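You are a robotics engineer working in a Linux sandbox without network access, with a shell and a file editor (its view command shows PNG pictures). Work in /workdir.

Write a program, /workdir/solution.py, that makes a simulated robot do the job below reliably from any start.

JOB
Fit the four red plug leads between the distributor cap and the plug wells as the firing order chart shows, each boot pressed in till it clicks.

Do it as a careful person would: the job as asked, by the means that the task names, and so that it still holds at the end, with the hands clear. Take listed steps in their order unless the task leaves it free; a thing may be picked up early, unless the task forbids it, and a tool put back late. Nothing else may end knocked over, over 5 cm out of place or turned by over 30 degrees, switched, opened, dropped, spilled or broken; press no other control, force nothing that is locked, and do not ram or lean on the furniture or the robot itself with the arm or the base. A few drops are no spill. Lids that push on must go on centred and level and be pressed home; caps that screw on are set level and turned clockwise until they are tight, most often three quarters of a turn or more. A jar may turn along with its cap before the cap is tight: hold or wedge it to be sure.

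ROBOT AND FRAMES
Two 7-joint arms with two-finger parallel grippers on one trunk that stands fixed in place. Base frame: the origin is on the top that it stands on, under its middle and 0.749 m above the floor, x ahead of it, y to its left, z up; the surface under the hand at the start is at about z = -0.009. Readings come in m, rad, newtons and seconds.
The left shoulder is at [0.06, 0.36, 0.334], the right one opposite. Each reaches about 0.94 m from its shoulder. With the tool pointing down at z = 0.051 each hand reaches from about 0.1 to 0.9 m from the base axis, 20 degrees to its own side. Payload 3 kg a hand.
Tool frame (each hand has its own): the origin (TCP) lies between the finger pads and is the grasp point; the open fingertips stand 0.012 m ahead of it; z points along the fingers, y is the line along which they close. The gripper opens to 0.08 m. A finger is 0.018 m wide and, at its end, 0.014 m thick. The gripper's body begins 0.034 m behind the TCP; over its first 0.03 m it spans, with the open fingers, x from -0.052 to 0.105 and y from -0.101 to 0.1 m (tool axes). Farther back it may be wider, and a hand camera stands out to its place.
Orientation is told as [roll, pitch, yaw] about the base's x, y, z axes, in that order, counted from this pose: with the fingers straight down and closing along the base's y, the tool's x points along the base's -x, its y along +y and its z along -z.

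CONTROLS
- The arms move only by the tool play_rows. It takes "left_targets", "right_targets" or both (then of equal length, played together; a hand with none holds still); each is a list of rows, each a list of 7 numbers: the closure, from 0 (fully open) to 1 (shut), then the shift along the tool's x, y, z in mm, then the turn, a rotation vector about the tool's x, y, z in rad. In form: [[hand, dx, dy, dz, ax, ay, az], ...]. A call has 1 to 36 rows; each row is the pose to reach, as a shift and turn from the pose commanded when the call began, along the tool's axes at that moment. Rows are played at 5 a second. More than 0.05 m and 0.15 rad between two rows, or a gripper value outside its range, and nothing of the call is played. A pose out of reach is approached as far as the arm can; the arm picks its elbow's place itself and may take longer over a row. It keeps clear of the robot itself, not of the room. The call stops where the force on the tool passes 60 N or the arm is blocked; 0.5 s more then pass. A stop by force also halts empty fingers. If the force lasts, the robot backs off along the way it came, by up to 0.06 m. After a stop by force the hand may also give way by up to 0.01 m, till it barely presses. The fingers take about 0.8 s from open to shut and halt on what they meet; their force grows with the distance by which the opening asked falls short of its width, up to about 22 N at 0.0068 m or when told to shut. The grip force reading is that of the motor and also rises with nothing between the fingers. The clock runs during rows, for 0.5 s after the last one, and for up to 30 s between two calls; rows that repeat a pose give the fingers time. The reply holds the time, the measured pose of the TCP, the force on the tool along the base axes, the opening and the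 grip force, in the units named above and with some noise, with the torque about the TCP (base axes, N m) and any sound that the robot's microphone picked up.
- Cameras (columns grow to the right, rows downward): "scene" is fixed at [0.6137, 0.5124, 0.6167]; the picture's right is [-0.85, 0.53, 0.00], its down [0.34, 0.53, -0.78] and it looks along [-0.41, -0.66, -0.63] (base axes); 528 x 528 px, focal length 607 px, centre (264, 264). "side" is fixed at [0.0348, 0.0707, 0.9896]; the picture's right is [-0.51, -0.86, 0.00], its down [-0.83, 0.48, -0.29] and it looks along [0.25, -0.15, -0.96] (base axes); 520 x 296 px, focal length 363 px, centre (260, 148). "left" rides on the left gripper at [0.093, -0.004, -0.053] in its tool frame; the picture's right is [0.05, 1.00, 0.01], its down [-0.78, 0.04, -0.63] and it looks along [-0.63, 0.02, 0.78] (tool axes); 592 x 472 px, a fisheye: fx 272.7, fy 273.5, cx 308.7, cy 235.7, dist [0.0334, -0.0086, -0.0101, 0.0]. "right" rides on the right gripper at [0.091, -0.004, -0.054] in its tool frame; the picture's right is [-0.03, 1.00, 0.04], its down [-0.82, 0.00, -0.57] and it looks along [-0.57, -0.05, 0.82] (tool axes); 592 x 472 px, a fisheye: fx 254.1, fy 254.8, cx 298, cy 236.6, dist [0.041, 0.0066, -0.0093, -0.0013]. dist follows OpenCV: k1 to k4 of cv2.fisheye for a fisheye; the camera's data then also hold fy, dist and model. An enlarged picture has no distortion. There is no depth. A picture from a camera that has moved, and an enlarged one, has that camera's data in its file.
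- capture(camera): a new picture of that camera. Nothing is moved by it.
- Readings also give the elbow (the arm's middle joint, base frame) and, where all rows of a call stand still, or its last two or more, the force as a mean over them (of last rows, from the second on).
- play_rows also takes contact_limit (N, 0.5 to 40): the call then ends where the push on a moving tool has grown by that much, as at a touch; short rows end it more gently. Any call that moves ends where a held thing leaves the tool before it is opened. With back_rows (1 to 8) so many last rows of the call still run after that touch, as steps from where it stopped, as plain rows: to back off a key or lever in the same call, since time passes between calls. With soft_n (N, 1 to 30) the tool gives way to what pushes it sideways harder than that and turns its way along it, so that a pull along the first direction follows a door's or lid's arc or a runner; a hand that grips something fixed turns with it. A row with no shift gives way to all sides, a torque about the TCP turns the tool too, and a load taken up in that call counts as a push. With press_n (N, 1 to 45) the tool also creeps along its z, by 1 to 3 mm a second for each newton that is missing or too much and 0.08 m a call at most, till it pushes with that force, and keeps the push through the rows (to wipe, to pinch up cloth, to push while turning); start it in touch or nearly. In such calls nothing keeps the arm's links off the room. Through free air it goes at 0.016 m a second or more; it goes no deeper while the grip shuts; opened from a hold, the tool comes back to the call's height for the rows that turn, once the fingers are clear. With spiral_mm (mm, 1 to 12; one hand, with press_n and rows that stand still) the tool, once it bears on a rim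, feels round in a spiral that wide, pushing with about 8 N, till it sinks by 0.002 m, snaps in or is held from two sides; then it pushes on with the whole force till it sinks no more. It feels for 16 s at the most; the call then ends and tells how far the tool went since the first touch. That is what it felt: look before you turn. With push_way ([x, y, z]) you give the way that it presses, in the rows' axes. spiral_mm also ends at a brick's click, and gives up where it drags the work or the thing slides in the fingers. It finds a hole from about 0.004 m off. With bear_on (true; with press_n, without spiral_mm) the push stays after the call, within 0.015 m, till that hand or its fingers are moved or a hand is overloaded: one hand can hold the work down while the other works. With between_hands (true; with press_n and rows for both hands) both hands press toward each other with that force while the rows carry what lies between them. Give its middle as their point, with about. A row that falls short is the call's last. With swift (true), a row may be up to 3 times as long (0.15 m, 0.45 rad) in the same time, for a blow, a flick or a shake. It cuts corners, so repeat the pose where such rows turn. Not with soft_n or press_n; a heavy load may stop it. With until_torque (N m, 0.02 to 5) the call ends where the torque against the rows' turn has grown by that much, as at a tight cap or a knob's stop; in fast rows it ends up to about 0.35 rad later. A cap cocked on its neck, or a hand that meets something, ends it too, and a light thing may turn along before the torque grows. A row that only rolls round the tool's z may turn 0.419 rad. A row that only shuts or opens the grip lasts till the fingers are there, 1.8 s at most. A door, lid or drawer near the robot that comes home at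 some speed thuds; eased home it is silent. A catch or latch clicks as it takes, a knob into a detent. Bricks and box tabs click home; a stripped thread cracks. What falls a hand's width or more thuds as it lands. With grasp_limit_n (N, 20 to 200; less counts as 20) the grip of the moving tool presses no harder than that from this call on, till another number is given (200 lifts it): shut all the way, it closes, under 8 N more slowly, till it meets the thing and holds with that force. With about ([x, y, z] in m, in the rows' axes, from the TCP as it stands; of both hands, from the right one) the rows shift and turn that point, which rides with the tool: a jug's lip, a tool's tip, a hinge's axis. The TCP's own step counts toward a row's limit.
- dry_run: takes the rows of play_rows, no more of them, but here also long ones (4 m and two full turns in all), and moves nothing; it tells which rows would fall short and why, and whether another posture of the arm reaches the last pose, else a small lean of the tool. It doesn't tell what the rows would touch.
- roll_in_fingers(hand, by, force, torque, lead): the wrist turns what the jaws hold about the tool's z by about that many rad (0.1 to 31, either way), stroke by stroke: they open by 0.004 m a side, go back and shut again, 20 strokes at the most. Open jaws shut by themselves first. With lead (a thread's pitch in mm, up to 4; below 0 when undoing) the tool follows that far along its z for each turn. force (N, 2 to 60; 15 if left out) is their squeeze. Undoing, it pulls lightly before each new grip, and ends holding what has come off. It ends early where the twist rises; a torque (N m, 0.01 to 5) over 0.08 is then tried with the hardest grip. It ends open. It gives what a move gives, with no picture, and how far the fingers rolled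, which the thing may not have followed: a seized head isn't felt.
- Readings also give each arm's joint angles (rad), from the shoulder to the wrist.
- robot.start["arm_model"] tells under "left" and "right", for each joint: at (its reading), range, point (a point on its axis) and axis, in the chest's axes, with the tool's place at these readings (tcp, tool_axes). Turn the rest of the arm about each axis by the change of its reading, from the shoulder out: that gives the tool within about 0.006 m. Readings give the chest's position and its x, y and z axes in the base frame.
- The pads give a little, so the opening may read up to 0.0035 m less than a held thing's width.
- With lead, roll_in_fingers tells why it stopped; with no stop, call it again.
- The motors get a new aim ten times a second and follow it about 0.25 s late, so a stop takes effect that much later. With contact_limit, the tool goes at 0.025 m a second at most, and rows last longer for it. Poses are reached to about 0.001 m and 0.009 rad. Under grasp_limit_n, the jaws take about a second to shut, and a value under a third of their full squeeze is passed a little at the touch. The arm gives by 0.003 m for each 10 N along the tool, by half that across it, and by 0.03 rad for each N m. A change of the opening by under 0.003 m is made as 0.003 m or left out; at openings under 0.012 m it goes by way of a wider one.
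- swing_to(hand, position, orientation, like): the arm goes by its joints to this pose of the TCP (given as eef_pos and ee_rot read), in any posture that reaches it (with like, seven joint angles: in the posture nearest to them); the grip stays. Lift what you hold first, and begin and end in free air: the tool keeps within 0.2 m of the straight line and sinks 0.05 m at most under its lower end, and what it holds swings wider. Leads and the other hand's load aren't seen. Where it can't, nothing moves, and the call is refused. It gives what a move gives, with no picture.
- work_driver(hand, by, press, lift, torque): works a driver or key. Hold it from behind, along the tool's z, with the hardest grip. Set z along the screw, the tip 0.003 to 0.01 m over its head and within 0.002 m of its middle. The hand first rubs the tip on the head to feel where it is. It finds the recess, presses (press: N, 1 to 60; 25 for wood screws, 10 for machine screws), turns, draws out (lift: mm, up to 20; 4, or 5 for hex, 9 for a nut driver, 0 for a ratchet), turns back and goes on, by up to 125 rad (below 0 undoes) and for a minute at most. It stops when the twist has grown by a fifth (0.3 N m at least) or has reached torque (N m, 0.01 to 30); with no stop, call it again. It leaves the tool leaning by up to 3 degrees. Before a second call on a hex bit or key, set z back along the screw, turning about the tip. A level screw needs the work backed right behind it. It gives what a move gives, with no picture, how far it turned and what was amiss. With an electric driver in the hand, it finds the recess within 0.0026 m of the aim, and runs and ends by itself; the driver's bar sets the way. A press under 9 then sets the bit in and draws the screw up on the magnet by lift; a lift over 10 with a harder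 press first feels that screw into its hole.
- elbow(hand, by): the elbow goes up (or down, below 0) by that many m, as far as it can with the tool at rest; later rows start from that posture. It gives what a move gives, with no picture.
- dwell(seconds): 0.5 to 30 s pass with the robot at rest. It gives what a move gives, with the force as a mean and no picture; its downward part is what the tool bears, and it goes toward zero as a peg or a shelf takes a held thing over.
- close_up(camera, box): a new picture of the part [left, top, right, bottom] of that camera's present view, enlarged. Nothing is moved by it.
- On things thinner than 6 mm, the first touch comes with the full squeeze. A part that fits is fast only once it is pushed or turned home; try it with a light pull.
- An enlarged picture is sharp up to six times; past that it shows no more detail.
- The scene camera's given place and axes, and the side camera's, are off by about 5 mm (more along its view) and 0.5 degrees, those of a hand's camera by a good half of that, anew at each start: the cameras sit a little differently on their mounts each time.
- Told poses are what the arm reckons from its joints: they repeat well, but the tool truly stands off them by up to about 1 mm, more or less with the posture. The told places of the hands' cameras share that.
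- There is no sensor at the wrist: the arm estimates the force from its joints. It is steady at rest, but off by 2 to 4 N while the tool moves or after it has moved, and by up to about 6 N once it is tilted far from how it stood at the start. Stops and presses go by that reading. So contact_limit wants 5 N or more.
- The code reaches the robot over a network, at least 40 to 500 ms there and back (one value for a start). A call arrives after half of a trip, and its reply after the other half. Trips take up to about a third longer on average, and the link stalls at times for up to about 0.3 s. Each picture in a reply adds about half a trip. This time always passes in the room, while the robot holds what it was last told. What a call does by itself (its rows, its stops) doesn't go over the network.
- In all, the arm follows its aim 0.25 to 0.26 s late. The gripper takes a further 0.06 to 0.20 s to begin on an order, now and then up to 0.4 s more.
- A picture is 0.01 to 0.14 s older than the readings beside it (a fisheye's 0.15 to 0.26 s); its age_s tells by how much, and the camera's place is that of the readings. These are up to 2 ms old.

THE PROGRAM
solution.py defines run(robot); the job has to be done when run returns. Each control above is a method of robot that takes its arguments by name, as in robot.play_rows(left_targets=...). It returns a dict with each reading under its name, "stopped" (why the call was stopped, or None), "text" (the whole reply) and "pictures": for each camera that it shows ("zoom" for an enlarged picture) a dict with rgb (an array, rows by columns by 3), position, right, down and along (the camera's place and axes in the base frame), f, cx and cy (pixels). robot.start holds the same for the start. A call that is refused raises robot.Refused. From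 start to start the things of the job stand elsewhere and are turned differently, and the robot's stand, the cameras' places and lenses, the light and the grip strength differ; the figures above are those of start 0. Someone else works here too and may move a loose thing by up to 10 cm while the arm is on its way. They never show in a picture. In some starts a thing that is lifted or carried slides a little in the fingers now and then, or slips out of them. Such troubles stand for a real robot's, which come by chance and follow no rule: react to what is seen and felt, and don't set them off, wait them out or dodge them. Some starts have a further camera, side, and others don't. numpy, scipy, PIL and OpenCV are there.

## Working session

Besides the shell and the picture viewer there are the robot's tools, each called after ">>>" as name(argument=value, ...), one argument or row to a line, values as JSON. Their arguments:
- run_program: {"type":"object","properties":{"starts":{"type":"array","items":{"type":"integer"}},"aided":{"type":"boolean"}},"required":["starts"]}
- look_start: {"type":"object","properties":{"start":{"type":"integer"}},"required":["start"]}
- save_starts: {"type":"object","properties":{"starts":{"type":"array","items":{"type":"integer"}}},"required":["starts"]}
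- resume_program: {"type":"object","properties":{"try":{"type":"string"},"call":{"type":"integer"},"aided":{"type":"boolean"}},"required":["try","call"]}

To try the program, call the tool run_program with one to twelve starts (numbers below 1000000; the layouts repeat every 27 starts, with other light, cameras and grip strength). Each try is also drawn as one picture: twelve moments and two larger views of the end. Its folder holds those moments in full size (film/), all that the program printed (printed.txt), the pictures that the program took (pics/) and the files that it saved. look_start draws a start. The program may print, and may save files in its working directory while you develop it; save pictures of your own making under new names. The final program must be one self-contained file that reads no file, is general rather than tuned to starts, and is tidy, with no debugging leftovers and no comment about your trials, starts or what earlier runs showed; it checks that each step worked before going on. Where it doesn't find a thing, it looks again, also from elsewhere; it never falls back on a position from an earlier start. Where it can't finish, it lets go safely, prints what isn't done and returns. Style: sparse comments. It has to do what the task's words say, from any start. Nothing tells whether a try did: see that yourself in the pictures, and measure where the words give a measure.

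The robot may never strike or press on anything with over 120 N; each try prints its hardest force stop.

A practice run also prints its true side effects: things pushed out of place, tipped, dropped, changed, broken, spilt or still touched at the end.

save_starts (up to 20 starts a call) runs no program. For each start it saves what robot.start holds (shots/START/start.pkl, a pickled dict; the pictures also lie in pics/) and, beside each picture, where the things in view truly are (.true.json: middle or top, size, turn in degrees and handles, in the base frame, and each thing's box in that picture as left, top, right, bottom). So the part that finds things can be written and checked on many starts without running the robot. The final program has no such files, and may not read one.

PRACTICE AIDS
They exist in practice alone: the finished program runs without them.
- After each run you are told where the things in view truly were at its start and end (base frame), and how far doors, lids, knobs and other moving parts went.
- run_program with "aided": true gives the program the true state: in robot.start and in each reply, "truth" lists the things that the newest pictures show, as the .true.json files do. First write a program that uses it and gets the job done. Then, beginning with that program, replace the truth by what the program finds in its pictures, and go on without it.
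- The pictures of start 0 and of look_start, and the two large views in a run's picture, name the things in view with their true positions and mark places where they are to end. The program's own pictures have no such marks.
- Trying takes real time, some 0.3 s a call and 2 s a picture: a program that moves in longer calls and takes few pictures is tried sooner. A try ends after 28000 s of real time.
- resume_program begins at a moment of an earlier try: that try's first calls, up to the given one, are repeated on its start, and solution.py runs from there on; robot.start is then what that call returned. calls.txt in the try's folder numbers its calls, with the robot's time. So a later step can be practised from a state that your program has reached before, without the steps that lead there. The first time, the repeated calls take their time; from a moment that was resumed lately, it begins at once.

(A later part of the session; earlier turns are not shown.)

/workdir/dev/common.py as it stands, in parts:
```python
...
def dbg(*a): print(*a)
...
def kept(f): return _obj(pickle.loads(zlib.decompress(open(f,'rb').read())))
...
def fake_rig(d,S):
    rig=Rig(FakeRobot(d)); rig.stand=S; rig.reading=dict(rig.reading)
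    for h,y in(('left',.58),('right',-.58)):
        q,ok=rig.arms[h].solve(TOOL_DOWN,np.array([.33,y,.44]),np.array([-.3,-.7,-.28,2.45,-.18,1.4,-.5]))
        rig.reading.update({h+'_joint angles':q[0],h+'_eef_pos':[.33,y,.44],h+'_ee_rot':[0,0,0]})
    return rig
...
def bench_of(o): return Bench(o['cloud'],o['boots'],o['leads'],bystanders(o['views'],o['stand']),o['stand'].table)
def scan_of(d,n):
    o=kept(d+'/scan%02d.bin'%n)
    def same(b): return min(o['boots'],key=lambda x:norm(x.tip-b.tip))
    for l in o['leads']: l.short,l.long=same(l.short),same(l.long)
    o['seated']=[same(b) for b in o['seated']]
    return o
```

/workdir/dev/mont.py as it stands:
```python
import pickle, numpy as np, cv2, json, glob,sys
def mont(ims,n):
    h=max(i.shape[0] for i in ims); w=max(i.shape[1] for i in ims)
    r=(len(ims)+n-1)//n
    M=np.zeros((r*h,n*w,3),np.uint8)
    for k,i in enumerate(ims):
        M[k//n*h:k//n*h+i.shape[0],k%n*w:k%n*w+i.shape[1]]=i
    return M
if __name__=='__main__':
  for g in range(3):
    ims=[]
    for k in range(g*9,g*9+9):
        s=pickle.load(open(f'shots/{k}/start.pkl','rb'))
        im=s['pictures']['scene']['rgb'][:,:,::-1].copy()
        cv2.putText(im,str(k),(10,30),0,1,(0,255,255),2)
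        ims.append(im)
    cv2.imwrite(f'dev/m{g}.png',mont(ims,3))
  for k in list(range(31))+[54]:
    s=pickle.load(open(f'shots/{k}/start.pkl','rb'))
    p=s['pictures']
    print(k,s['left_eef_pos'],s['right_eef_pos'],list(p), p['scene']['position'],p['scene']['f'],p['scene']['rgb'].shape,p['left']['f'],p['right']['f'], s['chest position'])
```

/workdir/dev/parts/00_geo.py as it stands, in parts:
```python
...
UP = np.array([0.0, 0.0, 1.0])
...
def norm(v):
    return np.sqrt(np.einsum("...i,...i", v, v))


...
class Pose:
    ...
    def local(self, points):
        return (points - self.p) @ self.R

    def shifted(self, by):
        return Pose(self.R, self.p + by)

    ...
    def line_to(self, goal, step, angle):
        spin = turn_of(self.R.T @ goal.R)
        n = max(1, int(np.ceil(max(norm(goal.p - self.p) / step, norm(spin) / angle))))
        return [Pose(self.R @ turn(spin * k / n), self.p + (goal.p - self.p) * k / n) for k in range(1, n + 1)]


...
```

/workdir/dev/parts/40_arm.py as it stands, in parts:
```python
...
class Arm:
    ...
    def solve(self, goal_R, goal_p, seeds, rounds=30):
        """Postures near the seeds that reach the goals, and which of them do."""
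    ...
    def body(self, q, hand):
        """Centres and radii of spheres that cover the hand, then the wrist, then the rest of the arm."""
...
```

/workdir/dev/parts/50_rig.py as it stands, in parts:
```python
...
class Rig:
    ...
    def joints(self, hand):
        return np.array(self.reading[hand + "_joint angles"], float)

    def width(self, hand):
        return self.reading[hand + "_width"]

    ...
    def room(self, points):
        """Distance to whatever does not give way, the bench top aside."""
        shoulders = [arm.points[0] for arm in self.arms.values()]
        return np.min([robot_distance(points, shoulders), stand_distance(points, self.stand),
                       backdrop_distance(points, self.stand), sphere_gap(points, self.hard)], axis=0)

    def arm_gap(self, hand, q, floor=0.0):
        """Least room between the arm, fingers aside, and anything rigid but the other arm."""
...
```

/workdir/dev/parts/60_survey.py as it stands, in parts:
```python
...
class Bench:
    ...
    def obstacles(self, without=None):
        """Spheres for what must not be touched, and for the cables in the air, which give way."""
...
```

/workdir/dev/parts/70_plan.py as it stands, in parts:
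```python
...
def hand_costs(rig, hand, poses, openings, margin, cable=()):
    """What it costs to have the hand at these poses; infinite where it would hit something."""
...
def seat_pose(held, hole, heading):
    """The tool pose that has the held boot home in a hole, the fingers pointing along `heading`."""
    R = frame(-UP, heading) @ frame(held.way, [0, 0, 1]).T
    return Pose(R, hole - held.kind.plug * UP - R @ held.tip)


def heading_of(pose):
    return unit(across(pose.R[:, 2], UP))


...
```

```bash
cd /workdir; cat > dev/e1.py <<'E'
exec(open('/workdir/dev/common.py').read())
import re
np.set_printoptions(precision=2)
for a in sys.argv[1:]:
  d='runs/'+a; L=open(d+'/dbg.txt').read().split('\n'); rig=None
  for i,l in enumerate(L):
    if not l.startswith('TROUBLE0 the boot cannot'): continue
    pl=next(x for x in L[i::-1] if x.startswith('PLAN')); n=int(pl.split()[1]); h=int(pl.split()[2][1]); hand='left' if ' l c' in pl else 'right'
    k=int(next(x for x in L[i::-1] if x.startswith('#')).split()[0][1:])
    o=scan_of(d,n); rig=rig or fake_rig(d,o['stand']); B=bench_of(o)
    loc=np.array([float(x) for x in re.findall(r'\[(.*?)\]',pl)[0].split()])
    lead=min(B.leads,key=lambda x:min(norm(o['stand'].pose.local(b.middle)-loc) for b in (x.short,x.long)))
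    rig.hard,rig.soft=B.obstacles(lead)
    rig.reading=next(c[2] for c in rig.robot.calls[k-1::-1] if c[0] in('swing_to','play_rows') and isinstance(c[2],dict))
    views,held,seen,pose=kept(d+'/held%03d.bin'%k); mouth=rig.stand.holes[h]; arm=rig.arms[hand]
    print(a,n,h,hand,rig.joints(hand),'dq',next(x for x in L[i::-1] if 'swing_to '+hand in x).split('dq')[1],L[i-1][5:])
    seat=seat_pose(seen,mouth,heading_of(pose)); stages=[seat.shifted((seen.kind.plug+x)*UP) for x in (.024,.003)]+[seat]
    q=[rig.joints(hand)];ok=[]
    for x,y in zip([pose]+stages,stages):
        for p in x.line_to(y,.02,.1): s,r=arm.solve(p.R,p.p,q[-1]); q.append(s[0]); ok.append(int(r[0]))
    q=np.array(q); c,r=arm.body(q,rig.shell[hand]); g=(rig.room(c)-r).min(axis=0)
    print('    hand',hand_costs(rig,hand,[seat.shifted(.003*UP)],[rig.width(hand)],-.003),ok,'step %.2f'%norm(np.diff(q,axis=0)).max(),'gaps',(rig.arm_gap(hand,q)*1000).round(),g.argmin(),q[-1])
E
python3 dev/e1.py 021_start53 021_start44
```

```text
021_start53 6 0 left [ 0.42  0.88  1.02  1.84 -1.37  1.87 -3.59] dq  0.05 2 0.38 tip [ 0.7  0.7 -0.2] tilt [-0.1  2.1]
    hand [1.05] [0, 0, 1, 1, 1, 1] step 0.05 gaps [ 1. 15. 29. 32. 28. 13.  3.] 13 [ 0.41  0.99  0.94  1.84 -1.46  1.77 -3.54]
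021_start53 13 1 right [-1.29  0.98  1.54  2.93 -2.53  0.98  1.88] dq  0.03 2 0.33 tip [-1.1 -4.2 -0.8] tilt [-0.7 -4.4]
    hand [0.26] [1, 1, 1, 1, 0, 0] step 0.15 gaps [ 6. 22. 35. 38. 32. 21. 11.] 9 [-1.01  1.05  1.16  2.82 -2.8   1.11  2.02]
021_start53 16 1 right [ 2.48  0.58 -1.69  2.88  2.56  0.69 -2.21] dq  0.10 2 0.38 tip [-0.9 -3.2  0.7] tilt [-0.7 -0.8]
    hand [1.34] [1, 1, 1, 1, 1, 1] step 0.17 gaps [17. 28. 37. 29. 20.  6. -7.] 62 [ 1.99  0.68 -1.16  2.76  2.79  0.87 -2.32]
021_start53 20 1 right [ 1.58 -1.49 -1.92  2.88 -2.56  0.74  0.92] dq  0.01 2 0.31 tip [-1.1 -7.8 -1.3] tilt [-0.9 -7.6]
    hand [0.78] [1, 0, 0, 0, 0, 0] step 0.18 gaps [11. 19.  4.  5.  5.  6.  3.] 13 [ 1.61 -1.67 -2.24  2.7  -2.8   0.65  0.93]
021_start53 21 1 right [ 2.48  0.58 -1.7   2.88  2.56  0.69 -2.22] dq  0.10 2 0.43 tip [-1.  -2.5 -0.5] tilt [-0.3 -1.8]
    hand [1.17] [1, 1, 1, 1, 1, 0] step 0.18 gaps [16. 25. 35. 28. 20.  6. -6.] 62 [ 1.98  0.67 -1.15  2.77  2.8   0.9  -2.36]
021_start53 22 1 right [-1.3   1.03  1.52  2.94 -2.53  1.01  1.83] dq  0.02 2 0.35 tip [-0.3 -8.6 -1. ] tilt [ 0.5 -6.2]
    hand [1.41] [1, 1, 1, 0, 0, 0] step 0.18 gaps [ 4. 22. 35. 38. 29. 19.  9.] 10 [-0.99  1.04  1.15  2.82 -2.8   1.14  2.02]
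021_start53 23 1 right [-0.66 -0.55  1.43  2.87  2.57  0.68 -2.26] dq  0.02 2 0.39 tip [-0.5 -4.8 -1.2] tilt [-0.1 -1.4]
    hand [1.7] [1, 1, 1, 1, 1, 0] step 0.20 gaps [17. 28. 39. 33. 24. 10. -4.] 13 [-1.19 -0.65  2.    2.76  2.8   0.88 -2.37]
021_start44 9 0 right [-0.65  1.39  1.5   2.7  -2.41  1.57  1.82] dq  0.06 2 0.38 tip [-9.1 -9.   3.6] tilt [-8.6 -8.3]
    hand [0.] [1, 1, 1, 1, 1, 0, 0] step 0.14 gaps [57. 57. 57. 47. 40. 33. 23. 16.] 0 [-0.58  1.49  1.22  2.64 -2.8   1.61  2.02]
```

```bash
cd /workdir && wc -l dev/parts/* && cat dev/parts/40_arm* dev/parts/45_room*
```

```text
  160 dev/parts/00_geo.py
   60 dev/parts/10_stand.py
   68 dev/parts/15_holes.py
   72 dev/parts/17_chart.py
  435 dev/parts/20_see.py
   91 dev/parts/40_arm.py
   41 dev/parts/45_room.py
  319 dev/parts/50_rig.py
  153 dev/parts/60_survey.py
  292 dev/parts/70_plan.py
  302 dev/parts/80_act.py
 1993 total


# ---------------------------------------------------------------- arm model

def finger_spheres(opening):
    pad = spheres(grid([-0.005, 0.005], [0.004, 0.0105], [-0.003, 0.008]), 0.0045)
    shank = spheres([[0, 0.014, -0.014], [0, 0.017, -0.027]], 0.01)
    one = np.vstack([pad, shank]) + [0, opening / 2, 0, 0]
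    return np.vstack([one, one * [1, -1, 1, 1]])


def hand_spheres(lens):
    """The gripper's body, its camera and the flange, in tool axes."""
    camera = lens + [-0.003, 0, -0.017]
    return np.vstack([
        spheres(grid([-0.009, 0.009], np.linspace(-0.091, 0.091, 13), [-0.046]), 0.012),
        spheres(grid([0], np.linspace(-0.082, 0.082, 7), [-0.068, -0.092]), 0.024),
        spheres(grid([-0.043], [-0.008, 0.008], [-0.054, -0.073]), 0.011),
        spheres(camera, 0.022),
        spheres(np.linspace(camera, [0.028, 0, -0.093], 4)[1:], 0.012),
        spheres([[0, 0.068, -0.13], [0, -0.068, -0.13]], 0.028),
        spheres(grid([0], [0], [-0.135, -0.175, -0.215, -0.255]), 0.05)])


class Arm:
    """Kinematics of one arm, for many postures at once."""

    def __init__(self, model, chest):
        self.at = np.array(model["at"])
        self.low, self.high = np.array(model["range"]).T
        self.points = chest.world(np.array(model["point"]))
        self.axes = unit(np.array(model["axis"]) @ chest.R.T)
        self.tool = chest.then(Pose(turn(turn_of(np.array(model["tool_axes"]).T)), np.array(model["tcp"])))
        self.skews = [np.cross(np.eye(3), axis) for axis in self.axes]
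        self.inward = -np.sign(self.points[0, 1])

    def forward(self, q):
        """Tool rotations, tool places, joint places and joint axes."""
        change = np.atleast_2d(q) - self.at
        R, t = np.tile(np.eye(3), (len(change), 1, 1)), np.zeros((len(change), 3))
        points, axes = [], []
        for point, axis, K, a in zip(self.points, self.axes, self.skews, change.T[:, :, None, None]):
            points.append(R @ point + t)
            axes.append(R @ axis)
            R = R @ (np.eye(3) + np.sin(a) * K + (1 - np.cos(a)) * (K @ K))
            t = points[-1] - R @ point
        return R @ self.tool.R, R @ self.tool.p + t, np.stack(points, 1), np.stack(axes, 1)

    def pose(self, q):
        R, p, _, _ = self.forward(q)
        return Pose(R[0], p[0])

    def solve(self, goal_R, goal_p, seeds, rounds=30):
        """Postures near the seeds that reach the goals, and which of them do."""
        q = np.clip(np.atleast_2d(seeds), self.low + 0.06, self.high - 0.06)
        goal_R, goal_p = np.broadcast_to(goal_R, (len(q), 3, 3)), np.broadcast_to(goal_p, (len(q), 3))
        done = np.zeros(len(q), bool)
        for _ in range(rounds):
            todo = np.flatnonzero(~done)
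            if not len(todo):
                break
            R, p, points, axes = self.forward(q[todo])
            twist = turn_of(goal_R[todo] @ R.transpose(0, 2, 1))
            error = np.hstack([goal_p[todo] - p, 0.3 * twist])
            done[todo] = norm(error) < 3e-4
            Jt = np.concatenate([np.cross(axes, p[:, None] - points), 0.3 * axes], axis=2)
            step = (Jt @ np.linalg.solve(Jt.transpose(0, 2, 1) @ Jt + 2e-4 * np.eye(6), error[..., None]))[..., 0]
            step /= np.maximum(1, np.abs(step).max(axis=1) / 0.4)[:, None]
            q[todo] = np.clip(q[todo] + step, self.low + 0.06, self.high - 0.06)
        return q, done

    def strain(self, q):
        """How awkward postures are: near the joints' ends, or twisted."""
        room = np.minimum(q - self.low, self.high - q)
        twist = 0.15 * q[..., 2] ** 2 + 0.04 * q[..., 4] ** 2 + 0.05 * q[..., 0] ** 2
        return twist + np.sum(np.maximum(0, 1 - room / 0.3) ** 2, axis=-1) * 2 + 2 * ramp(q[..., 5], 0.55, 0.15)

    def body(self, q, hand):
        """Centres and radii of spheres that cover the hand, then the wrist, then the rest of the arm."""
        R, p, points, axes = self.forward(q)
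        upper, elbow, wrist = (points[:, j] for j in (2, 3, 5))
        forearm = axes[:, 4] * np.sign(np.sum(axes[:, 4] * (wrist - elbow), axis=1))[:, None]
        side = self.inward * axes[:, 5]
        links = [(wrist, 0.058), (wrist + 0.075 * side, 0.056), ((wrist + p - 0.21 * R[:, :, 2]) / 2, 0.055),
                 (wrist + 0.085 * side - 0.07 * forearm, 0.045), (wrist + 0.07 * side - 0.13 * forearm, 0.045),
                 (wrist + 0.03 * side - 0.2 * forearm, 0.06), (wrist - 0.27 * forearm, 0.062),
                 (wrist - 0.33 * forearm, 0.062), (elbow + 0.05 * axes[:, 3], 0.068),
                 (elbow - 0.05 * axes[:, 3], 0.068), (upper, 0.065)]
        centres = np.concatenate([p[:, None] + hand[:, :3] @ R.transpose(0, 2, 1),
                                  np.stack([c for c, _ in links], axis=1)], axis=1)
        return centres, np.concatenate([hand[:, 3], [r for _, r in links]])


# ---------------------------------------------------------------- obstacles

def box_distance(points, low, high):
    d = np.maximum(np.array(low) - points, points - np.array(high))
    return norm(np.maximum(d, 0)) + np.minimum(d.max(axis=-1), 0)


def post_distance(points, centre, radius, top):
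    d = np.stack([norm(points[..., :2] - centre) - radius, points[..., 2] - top], axis=-1)
    return norm(np.maximum(d, 0)) + np.minimum(d.max(axis=-1), 0)


def robot_distance(points, shoulders):
    """Distance to the trunk and to the arms' columns."""
    d = [box_distance(points, [-0.125, -0.04, -1], [0.083, 0.04, 0.116]),
         post_distance(points, [0, 0], 0.058, 0.07), post_distance(points, [0, 0], 0.035, 2)]
    for shoulder in shoulders:
        x, y, z = shoulder
        d += [post_distance(points, [x, y], 0.102, z), norm(points - shoulder) - 0.138,
              box_distance(points, [x - 0.16, y - 0.097, -1], [x + 0.078, y + 0.097, 0.06])]
    return np.min(d, axis=0)


def stand_distance(points, stand):
    p = stand.pose.local(points) / stand.scale
    cap = TOWERS[:, :2].mean(axis=0)
    d = [box_distance(p, [-0.057, -0.19, -1], [0.057, 0.19, 0.005]),
         box_distance(p, [-0.034, -0.175, -1], [0.034, 0.027, 0.0615]),
         box_distance(p, [-0.017, 0.1, -1], [0.017, 0.177, 0.043]),
         post_distance(p, cap, 0.048, 0.045), post_distance(p, cap, 0.044, 0.061)]
    d += [post_distance(p, tower[:2], 0.008, 0.0785) for tower in TOWERS]
    return np.min(d, axis=0) * stand.scale


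def backdrop_distance(points, stand):
    """Distance to the chart behind the stand and to the things on the bench beyond its far end."""
    p = stand.pose.local(points)
    return np.minimum(np.maximum(0.93 * (0.075 * stand.scale - p[..., 0]) + 0.36 * p[..., 2], p[..., 2] - 0.3),
                      np.maximum(p[..., 1] + 0.455, p[..., 2] - 0.16))
```

```bash
cd /workdir && cat dev/parts/50_rig* dev/parts/60_survey*
```

```text
# ---------------------------------------------------------------- moving and looking

MARGINS = np.array([0.012, 0.02])  # room kept to rigid things and to cables


class Rig:
    """The robot, with what is known of the room around it."""

    def __init__(self, robot):
        self.robot, self.reading = robot, robot.start
        chest = Pose(np.array(robot.start["chest axes"], float).T, np.array(robot.start["chest position"]))
        self.arms = {h: Arm(robot.start["arm_model"][h], chest) for h in HANDS}
        self.closure = {h: 0.0 for h in HANDS}
        self.white = {h: np.ones(3, np.float32) for h in HANDS}
        self.trim = {h: Pose(np.eye(3), np.zeros(3)) for h in HANDS}
        self.lens = {h: View(robot.capture(camera=h)["pictures"][h], h) for h in HANDS}
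        self.told_mount = {h: self.pose(h).inverse().then(self.lens[h].pose) for h in HANDS}
        self.shell = {h: hand_spheres(self.told_mount[h].p) for h in HANDS}
        self.proven = {h: [self.joints(h)] for h in HANDS}
        self.random = np.random.default_rng(0)
        self.stand = None
        self.hard = self.soft = np.zeros((0, 4))
        self.sounds, self.failed = "", []

    def pose(self, hand):
        R = Rotation.from_euler("xyz", self.reading[hand + "_ee_rot"]).as_matrix() @ TOOL_DOWN
        return Pose(R, np.array(self.reading[hand + "_eef_pos"], float))

    def joints(self, hand):
        return np.array(self.reading[hand + "_joint angles"], float)

    def width(self, hand):
        return self.reading[hand + "_width"]

    def wrench(self, hand):
        return np.array([self.reading[hand + "_ft_force"], self.reading[hand + "_torque"]], float)

    def mount(self, hand):
        return self.told_mount[hand].then(self.trim[hand])

    def take(self, reply):
        self.reading = reply
        self.sounds += "".join(line for line in reply["text"].splitlines() if line.startswith("heard"))
        if "out of reach" in reply["text"]:
            raise Trouble("a pose was out of reach")
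        return reply["stopped"]

    def rows(self, hand, poses):
        now = self.pose(hand)
        return [[self.closure[hand], *(1000 * now.local(p.p)).tolist(), *turn_of(now.R.T @ p.R).tolist()]
                for p in poses]

    def play(self, hand, poses, **options):
        for k in range(0, len(poses), 36):
            stopped = self.take(self.robot.play_rows(**{hand + "_targets": self.rows(hand, poses[k:k + 36])}, **options))
            if stopped:
                return stopped
        return None

    def slide(self, hand, *goals, step=0.02, **options):
        poses = [pose for a, b in zip((self.pose(hand),) + goals, goals) for pose in a.line_to(b, step, 0.1)]
        return self.play(hand, poses + poses[-1:], **options)

    def can_slide(self, hand, *goals):
        q = [self.joints(hand)]
        for a, b in zip((self.pose(hand),) + goals, goals):
            for pose in a.line_to(b, 0.02, 0.1):
                solved, reached = self.arms[hand].solve(pose.R, pose.p, q[-1])
                if not reached[0] or norm(solved[0] - q[-1]) > 0.6:
                    return False
                q.append(solved[0])
        gaps = self.arm_gap(hand, np.array(q))
        return gaps.min() > min(-0.003, gaps[0] - 0.002)

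    def grip(self, hand, opening):
        self.closure[hand] = float(np.clip(1 - opening / 0.08, 0, 1))
        self.play(hand, [self.pose(hand)] * 2)
        return self.width(hand)

    def balls(self, hand):
        shape = np.vstack([finger_spheres(self.width(hand)), self.shell[hand]])
        centres, radii = self.arms[hand].body(self.joints(hand), shape)
        centres[0, :len(shape)] = self.pose(hand).world(shape[:, :3])
        return np.column_stack([centres[0], radii])

    def view(self, hand, data):
        view = View(data, hand)
        view.rgb /= self.white[hand]
        view.pose = view.pose.then(self.trim[hand])
        view.robot = np.vstack([self.balls(h) for h in HANDS])
        return view

    def look(self, hand):
        return self.view(hand, self.robot.capture(camera=hand)["pictures"][hand])

    def zoom(self, hand, point, radius):
        """An enlarged picture of what lies within that radius of a point."""
        lens = self.lens[hand]
        lens.pose = self.pose(hand).then(self.mount(hand))
        half = np.clip(lens.f[0] * np.arctan(radius / norm(point - lens.pose.p)) / 1.1, 45, 145)
        middle = np.clip(lens.project(point), half, np.array(lens.rgb.shape[1::-1]) - half)
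        box = np.round([*(middle - half), *(middle + half)]).astype(int).tolist()
        return self.view(hand, self.robot.close_up(camera=hand, box=box)["pictures"]["zoom"])

    @contextmanager
    def minding(self, balls):
        """For a while, keep clear of these spheres too."""
        first = len(self.soft)
        self.soft = np.vstack([self.soft, balls])
        try:
            yield
        finally:
            self.soft = np.delete(self.soft, first + np.arange(len(balls)), axis=0)

    def room(self, points):
        """Distance to whatever does not give way, the bench top aside."""
        shoulders = [arm.points[0] for arm in self.arms.values()]
        return np.min([robot_distance(points, shoulders), stand_distance(points, self.stand),
                       backdrop_distance(points, self.stand), sphere_gap(points, self.hard)], axis=0)

    def arm_gap(self, hand, q, floor=0.0):
        """Least room between the arm, fingers aside, and anything rigid but the other arm."""
        centres, radii = self.arms[hand].body(q, self.shell[hand])
        large = radii > 0.03
        gap = np.minimum(self.room(centres) - 0.005 * large,
                         centres[..., 2] - self.stand.table - np.where(large, 0.03, floor)) - radii
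        own = norm(centres[:, ~large, None] - centres[:, None, -7:]) - radii[-7:] - radii[~large, None]
        return np.minimum(gap.min(axis=1), own.min(axis=(1, 2)) - 0.01)

    def free_gaps(self, hand, q, apart=0.025):
        """Least room of the whole arm to anything rigid, and to the cables."""
        fingers = finger_spheres(self.width(hand))
        centres, radii = self.arms[hand].body(q, np.vstack([fingers, self.shell[hand]]))
        tips = centres[:, :len(fingers)]
        own = np.minimum(self.room(tips) - fingers[:, 3], tips[..., 2] - self.stand.table - 0.035)
        other = sphere_gap(centres, self.balls(other_hand(hand)), 0.3) - radii - apart
        return np.column_stack([np.min([self.arm_gap(hand, q, 0.03), own.min(axis=1), other.min(axis=1)], axis=0),
                                (sphere_gap(centres, self.soft) - radii).min(axis=1)])

    def postures(self, hand, goal, count=75):
        """Different postures that reach a pose without touching anything rigid, the easiest first."""
        arm, now = self.arms[hand], self.joints(hand)
        proven = self.random.choice(self.proven[hand][-60:], count // 2)
        seeds = np.vstack([now, now + self.random.normal(0, 0.5, (count // 3, 7)), self.random.normal(proven, 0.15),
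                           self.random.uniform(arm.low, arm.high, (count, 7)) * [0.6, 1, 0.6, 1, 0.9, 1, 1]])
        q, reached = arm.solve(goal.R, goal.p, seeds)
        q = q[reached]
        q = q[self.arm_gap(hand, q) > 0]
        q = q[np.argsort(arm.strain(q) + 0.1 * norm(q - now))]
        q = q[[k for k in range(len(q)) if norm(q[:k] - q[k]).min(initial=9) > 0.25]]
        self.proven[hand] += list(q)
        return q

    def passable(self, hand, start, ends):
        """Which swings from one posture to others keep clear, and the room at both their ends."""
        ends = np.atleast_2d(ends)
        q = np.linspace(start + 0 * ends, ends, int(np.abs(ends - start).max() / 0.04) + 3).reshape(-1, 7)
        gaps = self.free_gaps(hand, q).reshape(-1, len(ends), 2)
        places = self.arms[hand].forward(q)[1].reshape(-1, len(ends), 3)
        near_ends = np.min([gaps[k] - 0.003 + 0.12 * norm(places - places[k])[..., None] for k in (0, -1)], axis=0)
        return np.all(gaps >= np.minimum(MARGINS, near_ends), axis=(0, 2)), gaps[0], gaps[-1]

    def way_out(self, hand, q):
        """Postures that lead from q, step by step, up into the free air above the work."""
        arm, chain, count = self.arms[hand], [q], 40
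        for _ in range(14):
            pose = arm.pose(chain[-1])
            if pose.p[2] > self.stand.table + 0.32:
                break
            size, noise = self.random.uniform(0.2, 1, (count, 1)), self.random.normal(size=(count, 13))
            ends = arm.solve(turn(0.15 * size * noise[:, :3]) @ pose.R, pose.p + size * (0.05 * UP + 0.035 * noise[:, 3:6]),
                             chain[-1] + 0.08 * size * noise[:, 6:], 3)[0]
            clear, before, after = self.passable(hand, chain[-1], ends)
            clear &= np.all(after >= np.minimum(MARGINS, before), axis=1)
            merit = arm.forward(ends)[1][:, 2] + np.minimum(after, 0.04) @ [1.5, 2.5] - 0.02 * arm.strain(ends)
            if clear.any():
                chain.append(ends[clear][merit[clear].argmax()])
        return chain

    def bridge(self, hand, start, goal):
        """Up to two postures by which the arm gets from start to goal; None if there are none."""
        arm = self.arms[hand]
        if self.passable(hand, start, goal)[0]:
            return []
        for spread in (0.3, 0.5, 0.8):
            nodes = start + self.random.uniform(0, 1, (80, 1)) * (goal - start) + self.random.normal(0, spread, (80, 7))
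            nodes = np.clip(nodes, arm.low + 0.15, arm.high - 0.15)
            nodes = nodes[np.all(self.free_gaps(hand, nodes) > MARGINS + 0.01, axis=1)]
            nodes = nodes[np.argsort(norm(nodes - start) + norm(nodes - goal))][:12]
            first, last = ([k for k, node in enumerate(nodes) if self.passable(hand, end, node)[0]] for end in (start, goal))
            for i, j in sorted(itertools.product(first, last), key=lambda ij: (ij[0] != ij[1], sum(ij)))[:12]:
                if i == j or self.passable(hand, nodes[i], nodes[j])[0]:
                    return [nodes[i], nodes[j]][i == j:]
        return None

    def straightened(self, hand, chain):
        """The chain without its first posture and without those that can be skipped."""
        route, at = [], 0
        while at < len(chain) - 1:
            skips = (k for k in range(len(chain) - 1, at + 1, -1) if self.passable(hand, chain[at], chain[k])[0])
            at = next(skips, at + 1)
            route.append(chain[at])
        return route

    def route(self, hand, goals):
        """Postures that lead through free air to one of the goals; None if there are none."""
        for goal in goals[:4]:
            if self.passable(hand, self.joints(hand), goal)[0]:
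                return [goal]
        for goal in itertools.islice(itertools.cycle(goals), 4):
            up, down = self.way_out(hand, self.joints(hand)), self.way_out(hand, goal)[::-1]
            between = self.bridge(hand, up[-1], down[0])
            if between is not None:
                return self.straightened(hand, up + between + down)
        return None

    def hops(self, hand, start, end):
        """Postures that cut a swing into short pieces wherever it comes near a cable."""
        q = np.linspace(start, end, int(np.abs(end - start).max() / 0.015) + 2)
        centres = self.arms[hand].body(q, self.shell[hand][:26])[0][:, :26]
        way = np.cumsum(norm(np.diff(centres, axis=0)).max(axis=1) * (self.free_gaps(hand, q[1:])[:, 1] < 0.035))
        return [*q[1:-2][np.diff(np.ceil(way[:-1] / 0.03)) > 0], end]

    def follow(self, hand, route):
        """Swing along a route; where the arm is caught, it goes back and shuns that spot."""
        trail = [self.joints(hand)]
        try:
            for end in route:
                for q in self.hops(hand, trail[-1], end):
                    self.swing(hand, q)
                    if norm(self.wrench(hand)[0]) > 12:
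                        raise Trouble("something pulled at the %s hand" % hand)
                trail.append(end)
        except Trouble:
            self.soft = np.vstack([self.soft, spheres(self.pose(hand).p, 0.02)])
            for q in trail[::-1]:
                self.swing(hand, q)
            raise

    def travel(self, hand, goals):
        """Go to one of the postures; tells whether there was a way."""
        route = self.route(hand, goals)
        self.follow(hand, route or [])
        return route is not None

    def rise(self, hand):
        self.follow(hand, self.straightened(hand, self.way_out(hand, self.joints(hand))))

    def swing(self, hand, q, depth=2):
        arm, start = self.arms[hand], self.joints(hand)
        track = arm.forward(np.linspace(start, q, 12))[1]
        bulge = norm(track - np.linspace(track[0], track[-1], 12)).max()
        if depth == 0 or (bulge < 0.15 and track[:, 2].min() > min(track[0, 2], track[-1, 2]) - 0.04):
            goal = arm.pose(q)
            angles = Rotation.from_matrix(goal.R @ TOOL_DOWN).as_euler("xyz")
            try:
                return self.insist(self.take(self.robot.swing_to(hand=hand, position=goal.p.tolist(),
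                                                                 orientation=angles.tolist(), like=q.tolist())))
            except self.robot.Refused:
                if depth == 0:
                    return self.insist(self.slide(hand, *map(arm.pose, np.linspace(start, q, 5)[1:])))
        self.swing(hand, (start + q) / 2, depth - 1)
        return self.swing(hand, q, depth - 1)

    @staticmethod
    def insist(stopped):
        if stopped:
            raise Trouble("a move was %s" % stopped.split(";")[0])

    def back_off(self, hand, distance, toward):
        """Move straight into freer air, roughly in that direction."""
        arm, pose = self.arms[hand], self.pose(hand)
        ways = unit(unit(toward) + self.random.normal(0, 0.5, (40, 3)) * np.linspace(0, 1, 40)[:, None])
        q, merit = np.tile(self.joints(hand), (40, 1)), 0.03 * ways @ unit(toward)
        least = min(self.free_gaps(hand, q[0])[0, 0] - 0.002, 0.002)
        for share in np.linspace(0, 1, 7)[1:]:
            q, reached = arm.solve(pose.R, pose.p + share * distance * ways, q)
            gaps = np.minimum(self.free_gaps(hand, q), 0.02)
            merit += np.where(reached & (gaps[:, 0] > least), gaps @ [0.2, 0.1], -np.inf)
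        if merit.max() > -np.inf:
            self.slide(hand, pose.shifted(distance * ways[merit.argmax()]), step=0.008, contact_limit=25)

    def park(self, hand):
        place = np.array([0.33, 0.58 if hand == "left" else -0.58, 0.44])
        if norm(self.pose(hand).p - place) > 0.03 and not self.travel(hand, self.postures(hand, Pose(TOOL_DOWN, place))):
            raise Trouble("no free way for the %s arm" % hand)

    def peer(self, hand, eye, target, right=(0, 1, 0), dip=0.3):
        """Bring the camera to `eye`, or near it, with the target just clear of the fingers."""
        for stray in np.linspace(0, 1, 16):
            place = eye + stray * self.random.normal([0, 0, 0.03], [0.06, 0.08, 0.03])
            axes = frame(target - place, right) @ turn([0, 0, stray * self.random.normal(0, 0.6)]) @ turn([-dip, 0, 0])
            q = self.postures(hand, Pose(axes, place).then(self.mount(hand).inverse()))
            if self.travel(hand, q[self.free_gaps(hand, q).min(axis=1) > 0.02]):
                return True
        return False

    def watch(self, hand, target, blind, cable):
        """Bring the camera to where it has a free view of the target, across the direction `blind`."""
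        arm, mount, count = self.arms[hand], self.mount(hand), 6000
        ways = unit(self.random.normal([0, 0, 0.7], [1, 1, 0.3], (count, 3)))
        distances = self.random.uniform(0.17, 0.42, count)
        R = frame(-ways, self.random.normal(size=(count, 3))) @ turn(self.random.uniform([-0.5, -0.6, 0], [0, 0.6, 0], (count, 3)))
        R = R @ mount.R.T
        p = target + distances[:, None] * ways - R @ mount.p
        costs = 4 * distances + 4 * (1 - np.abs(ways @ np.cross(blind, UP))) ** 2 + ways[:, 2] ** 2
        some = np.flatnonzero((R[:, 2, 2] < -0.55) & (np.abs(ways @ blind) < 0.8) & (ways[:, 2] < 0.8))
        steps = np.arange(0.016, 0.17, 0.008)
        sight = target + steps[:, None] * ways[some, None]
        costs[some] += 1.5 * ramp(sphere_gap(sight, self.soft).min(axis=1), 0.015, 0)
        free = np.minimum(self.room(sight), sphere_gap(sight, self.balls(other_hand(hand)))) > np.minimum(0.3 * steps, 0.015)
        some = some[free.all(axis=1)]
        q, reached = arm.solve(R[some], p[some], np.tile(self.joints(hand), (len(some), 1)))
        costs = costs[some] + arm.strain(q) + 0.1 * norm(q - self.joints(hand))
        with self.minding(cable):
            usable = reached & (self.free_gaps(hand, q, 0.06).min(axis=1) > 0.02)
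            return self.travel(hand, q[usable][np.argsort(costs[usable])])


# ---------------------------------------------------------------- getting to know the work

def locate_stand(rig):
    def both(goals):
        lines = {h: rig.pose(h).line_to(goals[h], 0.04, 0.13) for h in HANDS}
        n = max(map(len, lines.values())) + 1
        rows = {h + "_targets": rig.rows(h, lines[h] + [goals[h]] * (n - len(lines[h]))) for h in HANDS}
        if rig.take(rig.robot.play_rows(**rows)):
            raise Trouble("the arms were stopped on their way up")

    both({h: Pose(rig.pose(h).R, np.append(rig.pose(h).p[:2], 0.38)) for h in HANDS})
    views = []
    for x, y, pitch in ((0.42, 0.21, 0.75), (0.3, 0.21, 0.3), (0.45, 0.35, 0.6), (0.36, 0.16, 0.5)):
        both({h: Pose(turn([0, pitch, 0]) @ TOOL_DOWN, np.array([x, side * y, 0.37]))
              for h, side in zip(HANDS, (1, -1))})
        views += [rig.look(h) for h in HANDS]
        if len(views) == 2:
            for view in views:
                rig.white[view.camera] = white_of(view)
                view.rgb /= rig.white[view.camera]
        else:
            rig.stand = find_stand(views)
            if rig.stand:
                return
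    raise Trouble("the engine stand was not found")


def measure_stand(rig):
    """Measure the holes from several sides with both cameras; gives the pictures."""
    stand = rig.stand
    wells, cap = stand.holes[:4].mean(axis=0), stand.holes[4:].mean(axis=0)
    middle = 0.62 * wells + 0.38 * cap
    views = []
    for hand, side in zip(HANDS, (1, -1)):
        shots = [(middle, [0, 0, 0.3], 0, 0.17), (cap, [-0.02, 0.03, 0.19], 1.1, 0.06),
                 (wells, [-0.02, -0.04, 0.2], -1.1, 0.11), (middle, [-0.17, 0, 0.24], 0, 0.17),
                 (middle, [-0.15, 0.2 * side, 0.38], 0, 0.17), (middle, [0.08, 0.16 * side, 0.38], 0, 0.17)]
        rig.park(other_hand(hand))
        for target, offset, yaw, radius in shots:
            if rig.peer(hand, target + stand.pose.R @ offset, target, stand.pose.R @ turn(-yaw * UP)[:, 1], 0.2):
                views.append(rig.zoom(hand, target, radius * stand.scale))
    rig.stand, rig.trim = adjust(views, [spot_holes(view, stand, 0.02) for view in views], stand)
    for view in views:
        view.pose = view.pose.then(rig.trim[view.camera])
    return views


def read_wiring(rig, views):
    """The (number, tower, well) of each lead, in an order that keeps the fitted ones out of the hands' way."""
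    stand = rig.stand
    for hand, y in (("right", 0.05), ("right", -0.12), ("left", 0.22), ("left", 0.0), ("left", 0.35), ("right", -0.3)):
        rig.park(other_hand(hand))
        target = stand.pose.world(np.array([0.14, y, 0.12]))
        if rig.peer(hand, stand.pose.world(np.array([-0.17, 0.7 * y, 0.36])), target, stand.pose.R[:, 1]):
            clockwise = read_chart(rig.zoom(hand, target, 0.3))
            if clockwise:
                break
    else:
        raise Trouble("the chart could not be read")
    first, wells = ringed_tower(views, stand), read_wells(views, stand)
    wiring = [(n, 4 + (first + clockwise.index(n) - clockwise.index(1)) % 4, wells.index(n)) for n in (1, 2, 3, 4)]
    far_side = [2, 1 if stand.pose.p[1] < 0.12 else -1, 0]
    return sorted(wiring, key=lambda item: -TOWERS[item[1] - 4] @ far_side)


def scan(rig, stray):
    """Pictures of the bench from six places, which vary by about `stray`."""
    views = []
    sides = {"left": (0.22, (0.17, 0.31, 0.46)), "right": (-0.13, (0.2, 0.37, 0.52))}
    for hand in sorted(HANDS, key=lambda h: abs(rig.pose(h).p[1] - rig.stand.pose.p[1]) + rig.pose(h).p[2]):
        offset, places = sides[hand]
        y = rig.stand.pose.p[1] + offset
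        for x in places:
            target = np.array([0.29, y - 0.15 * offset, 0.05])
            if rig.peer(hand, np.array([x, y, 0.46]) + rig.random.normal(0, stray, 3) * [1, 1, 0.3], target):
                enlarged = rig.zoom(hand, target, 0.35)
                views.append(fused(rig.look(hand), enlarged))
    if len(views) < 4:
        raise Trouble("the cameras could not be brought over the bench")
    return views


def bystanders(views, stand):
    """Spheres that cover the light things beside and behind the stand, which hide the bench in every picture."""
    local = grid(np.arange(-0.3, 0.2, 0.008), np.arange(-0.44, 0.42, 0.008), np.arange(0.005, 0.14, 0.01))
    points = stand.pose.world(local)
    seen = hidden = 0
    for view in views:
        pixels = view.project(points)
        free = sample(features(view), pixels)[..., 3] > 0.9
        light = sample(cv2.morphologyEx(view.rgb.min(axis=-1), cv2.MORPH_CLOSE, np.ones((5, 5))), pixels)
        if free[..., 0].any():
            seen, hidden = seen + free, hidden + free * (light > 1.6 * np.median(light[..., 0][free[..., 0]]))
    solid = (seen >= 3) & (hidden >= 0.8 * seen)
    solid[..., :3] = ndimage.binary_opening(solid[..., 2], np.ones((2, 2)))[..., None]
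    solid = np.minimum.accumulate(solid, axis=-1)
    x, y = local[..., 0] / stand.scale, local[..., 1] / stand.scale
    apart = (x > 0.06) | (y < -0.2) | ((x > 0) & (y > 0.2))
    return spheres(points[solid & ~ndimage.binary_erosion(solid) & apart] - 0.005 * UP, 0.009)


@dataclass
class Bench:
    """How the leads lie at present."""
    cloud: np.ndarray
    boots: list
    leads: list
    things: np.ndarray
    table: float

    def obstacles(self, without=None):
        """Spheres for what must not be touched, and for the cables in the air, which give way."""
        cloud = np.vstack([self.cloud] + [lead.line for lead in self.leads])
        boots = self.boots
        if without:
            cloud = cloud[sphere_gap(cloud, spheres(without.line, 0)) > 0.0065]
            boots = [boot for boot in boots if boot is not without.short and boot is not without.long or boot.seated]
        low = cloud[:, 2] < self.table + 0.025
        hard = [self.things, spheres(cloud[low], CABLE_RADIUS)] + [boot.balls() for boot in boots]
        return np.vstack(hard), spheres(cloud[~low], CABLE_RADIUS)

    def burden(self, lead):
        """How often a lead passes under other loose ones; crossings near its short boot count more."""
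        count, mine = 0, lead.course
        for theirs in (other.course for other in self.leads if other is not lead and not other.long.seated):
            apart = norm((mine[:, None] - theirs)[..., :2])
            labels, crossings = ndimage.label(apart < 0.006, np.ones((3, 3)))
            heights = [ndimage.uniform_filter1d(line[:, 2], 7) for line in (mine, theirs)]
            for k in range(crossings):
                i, j = ndimage.minimum_position(apart, labels, k + 1)
                count += (heights[0][i] < heights[1][j]) * (1.5 - i / len(mine))
        return count


def seat_score(views, boot):
    """How clearly a cable still rises from a boot that was pressed home."""
    around = np.linspace(-0.003, 0.003, 5)
    return cable_score(views, boot.root + grid(around, around, [0.008, 0.014])).max(axis=(0, 1)).mean()


def study(views, stand, seated, wiring, lengths):
    cloud, kinds = cable_cloud(views, stand), [SHORT.scaled(stand.scale), LONG.scaled(stand.scale)]
    if len(cloud) < 20:
        raise Trouble("no leads are in view")
    boots = seated + find_boots(views, cloud, kinds, seated)
    leads = link_boots(views, boots, kinds, {tower: well for _, tower, well in wiring}, lengths)
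    boots = [boot for boot in (boots if len(leads) < 4 else seated) if not any(lead.has(boot) for lead in leads)]
    boots += [boot for lead in leads for boot in (lead.short, lead.long)]
    for boot in boots:
        boot.tip[2] += max(0, stand.table - 0.0005 - np.min(boot.balls() @ [0, 0, 1, -1]))
    return Bench(cloud, boots, leads, bystanders(views, stand), stand.table)
```

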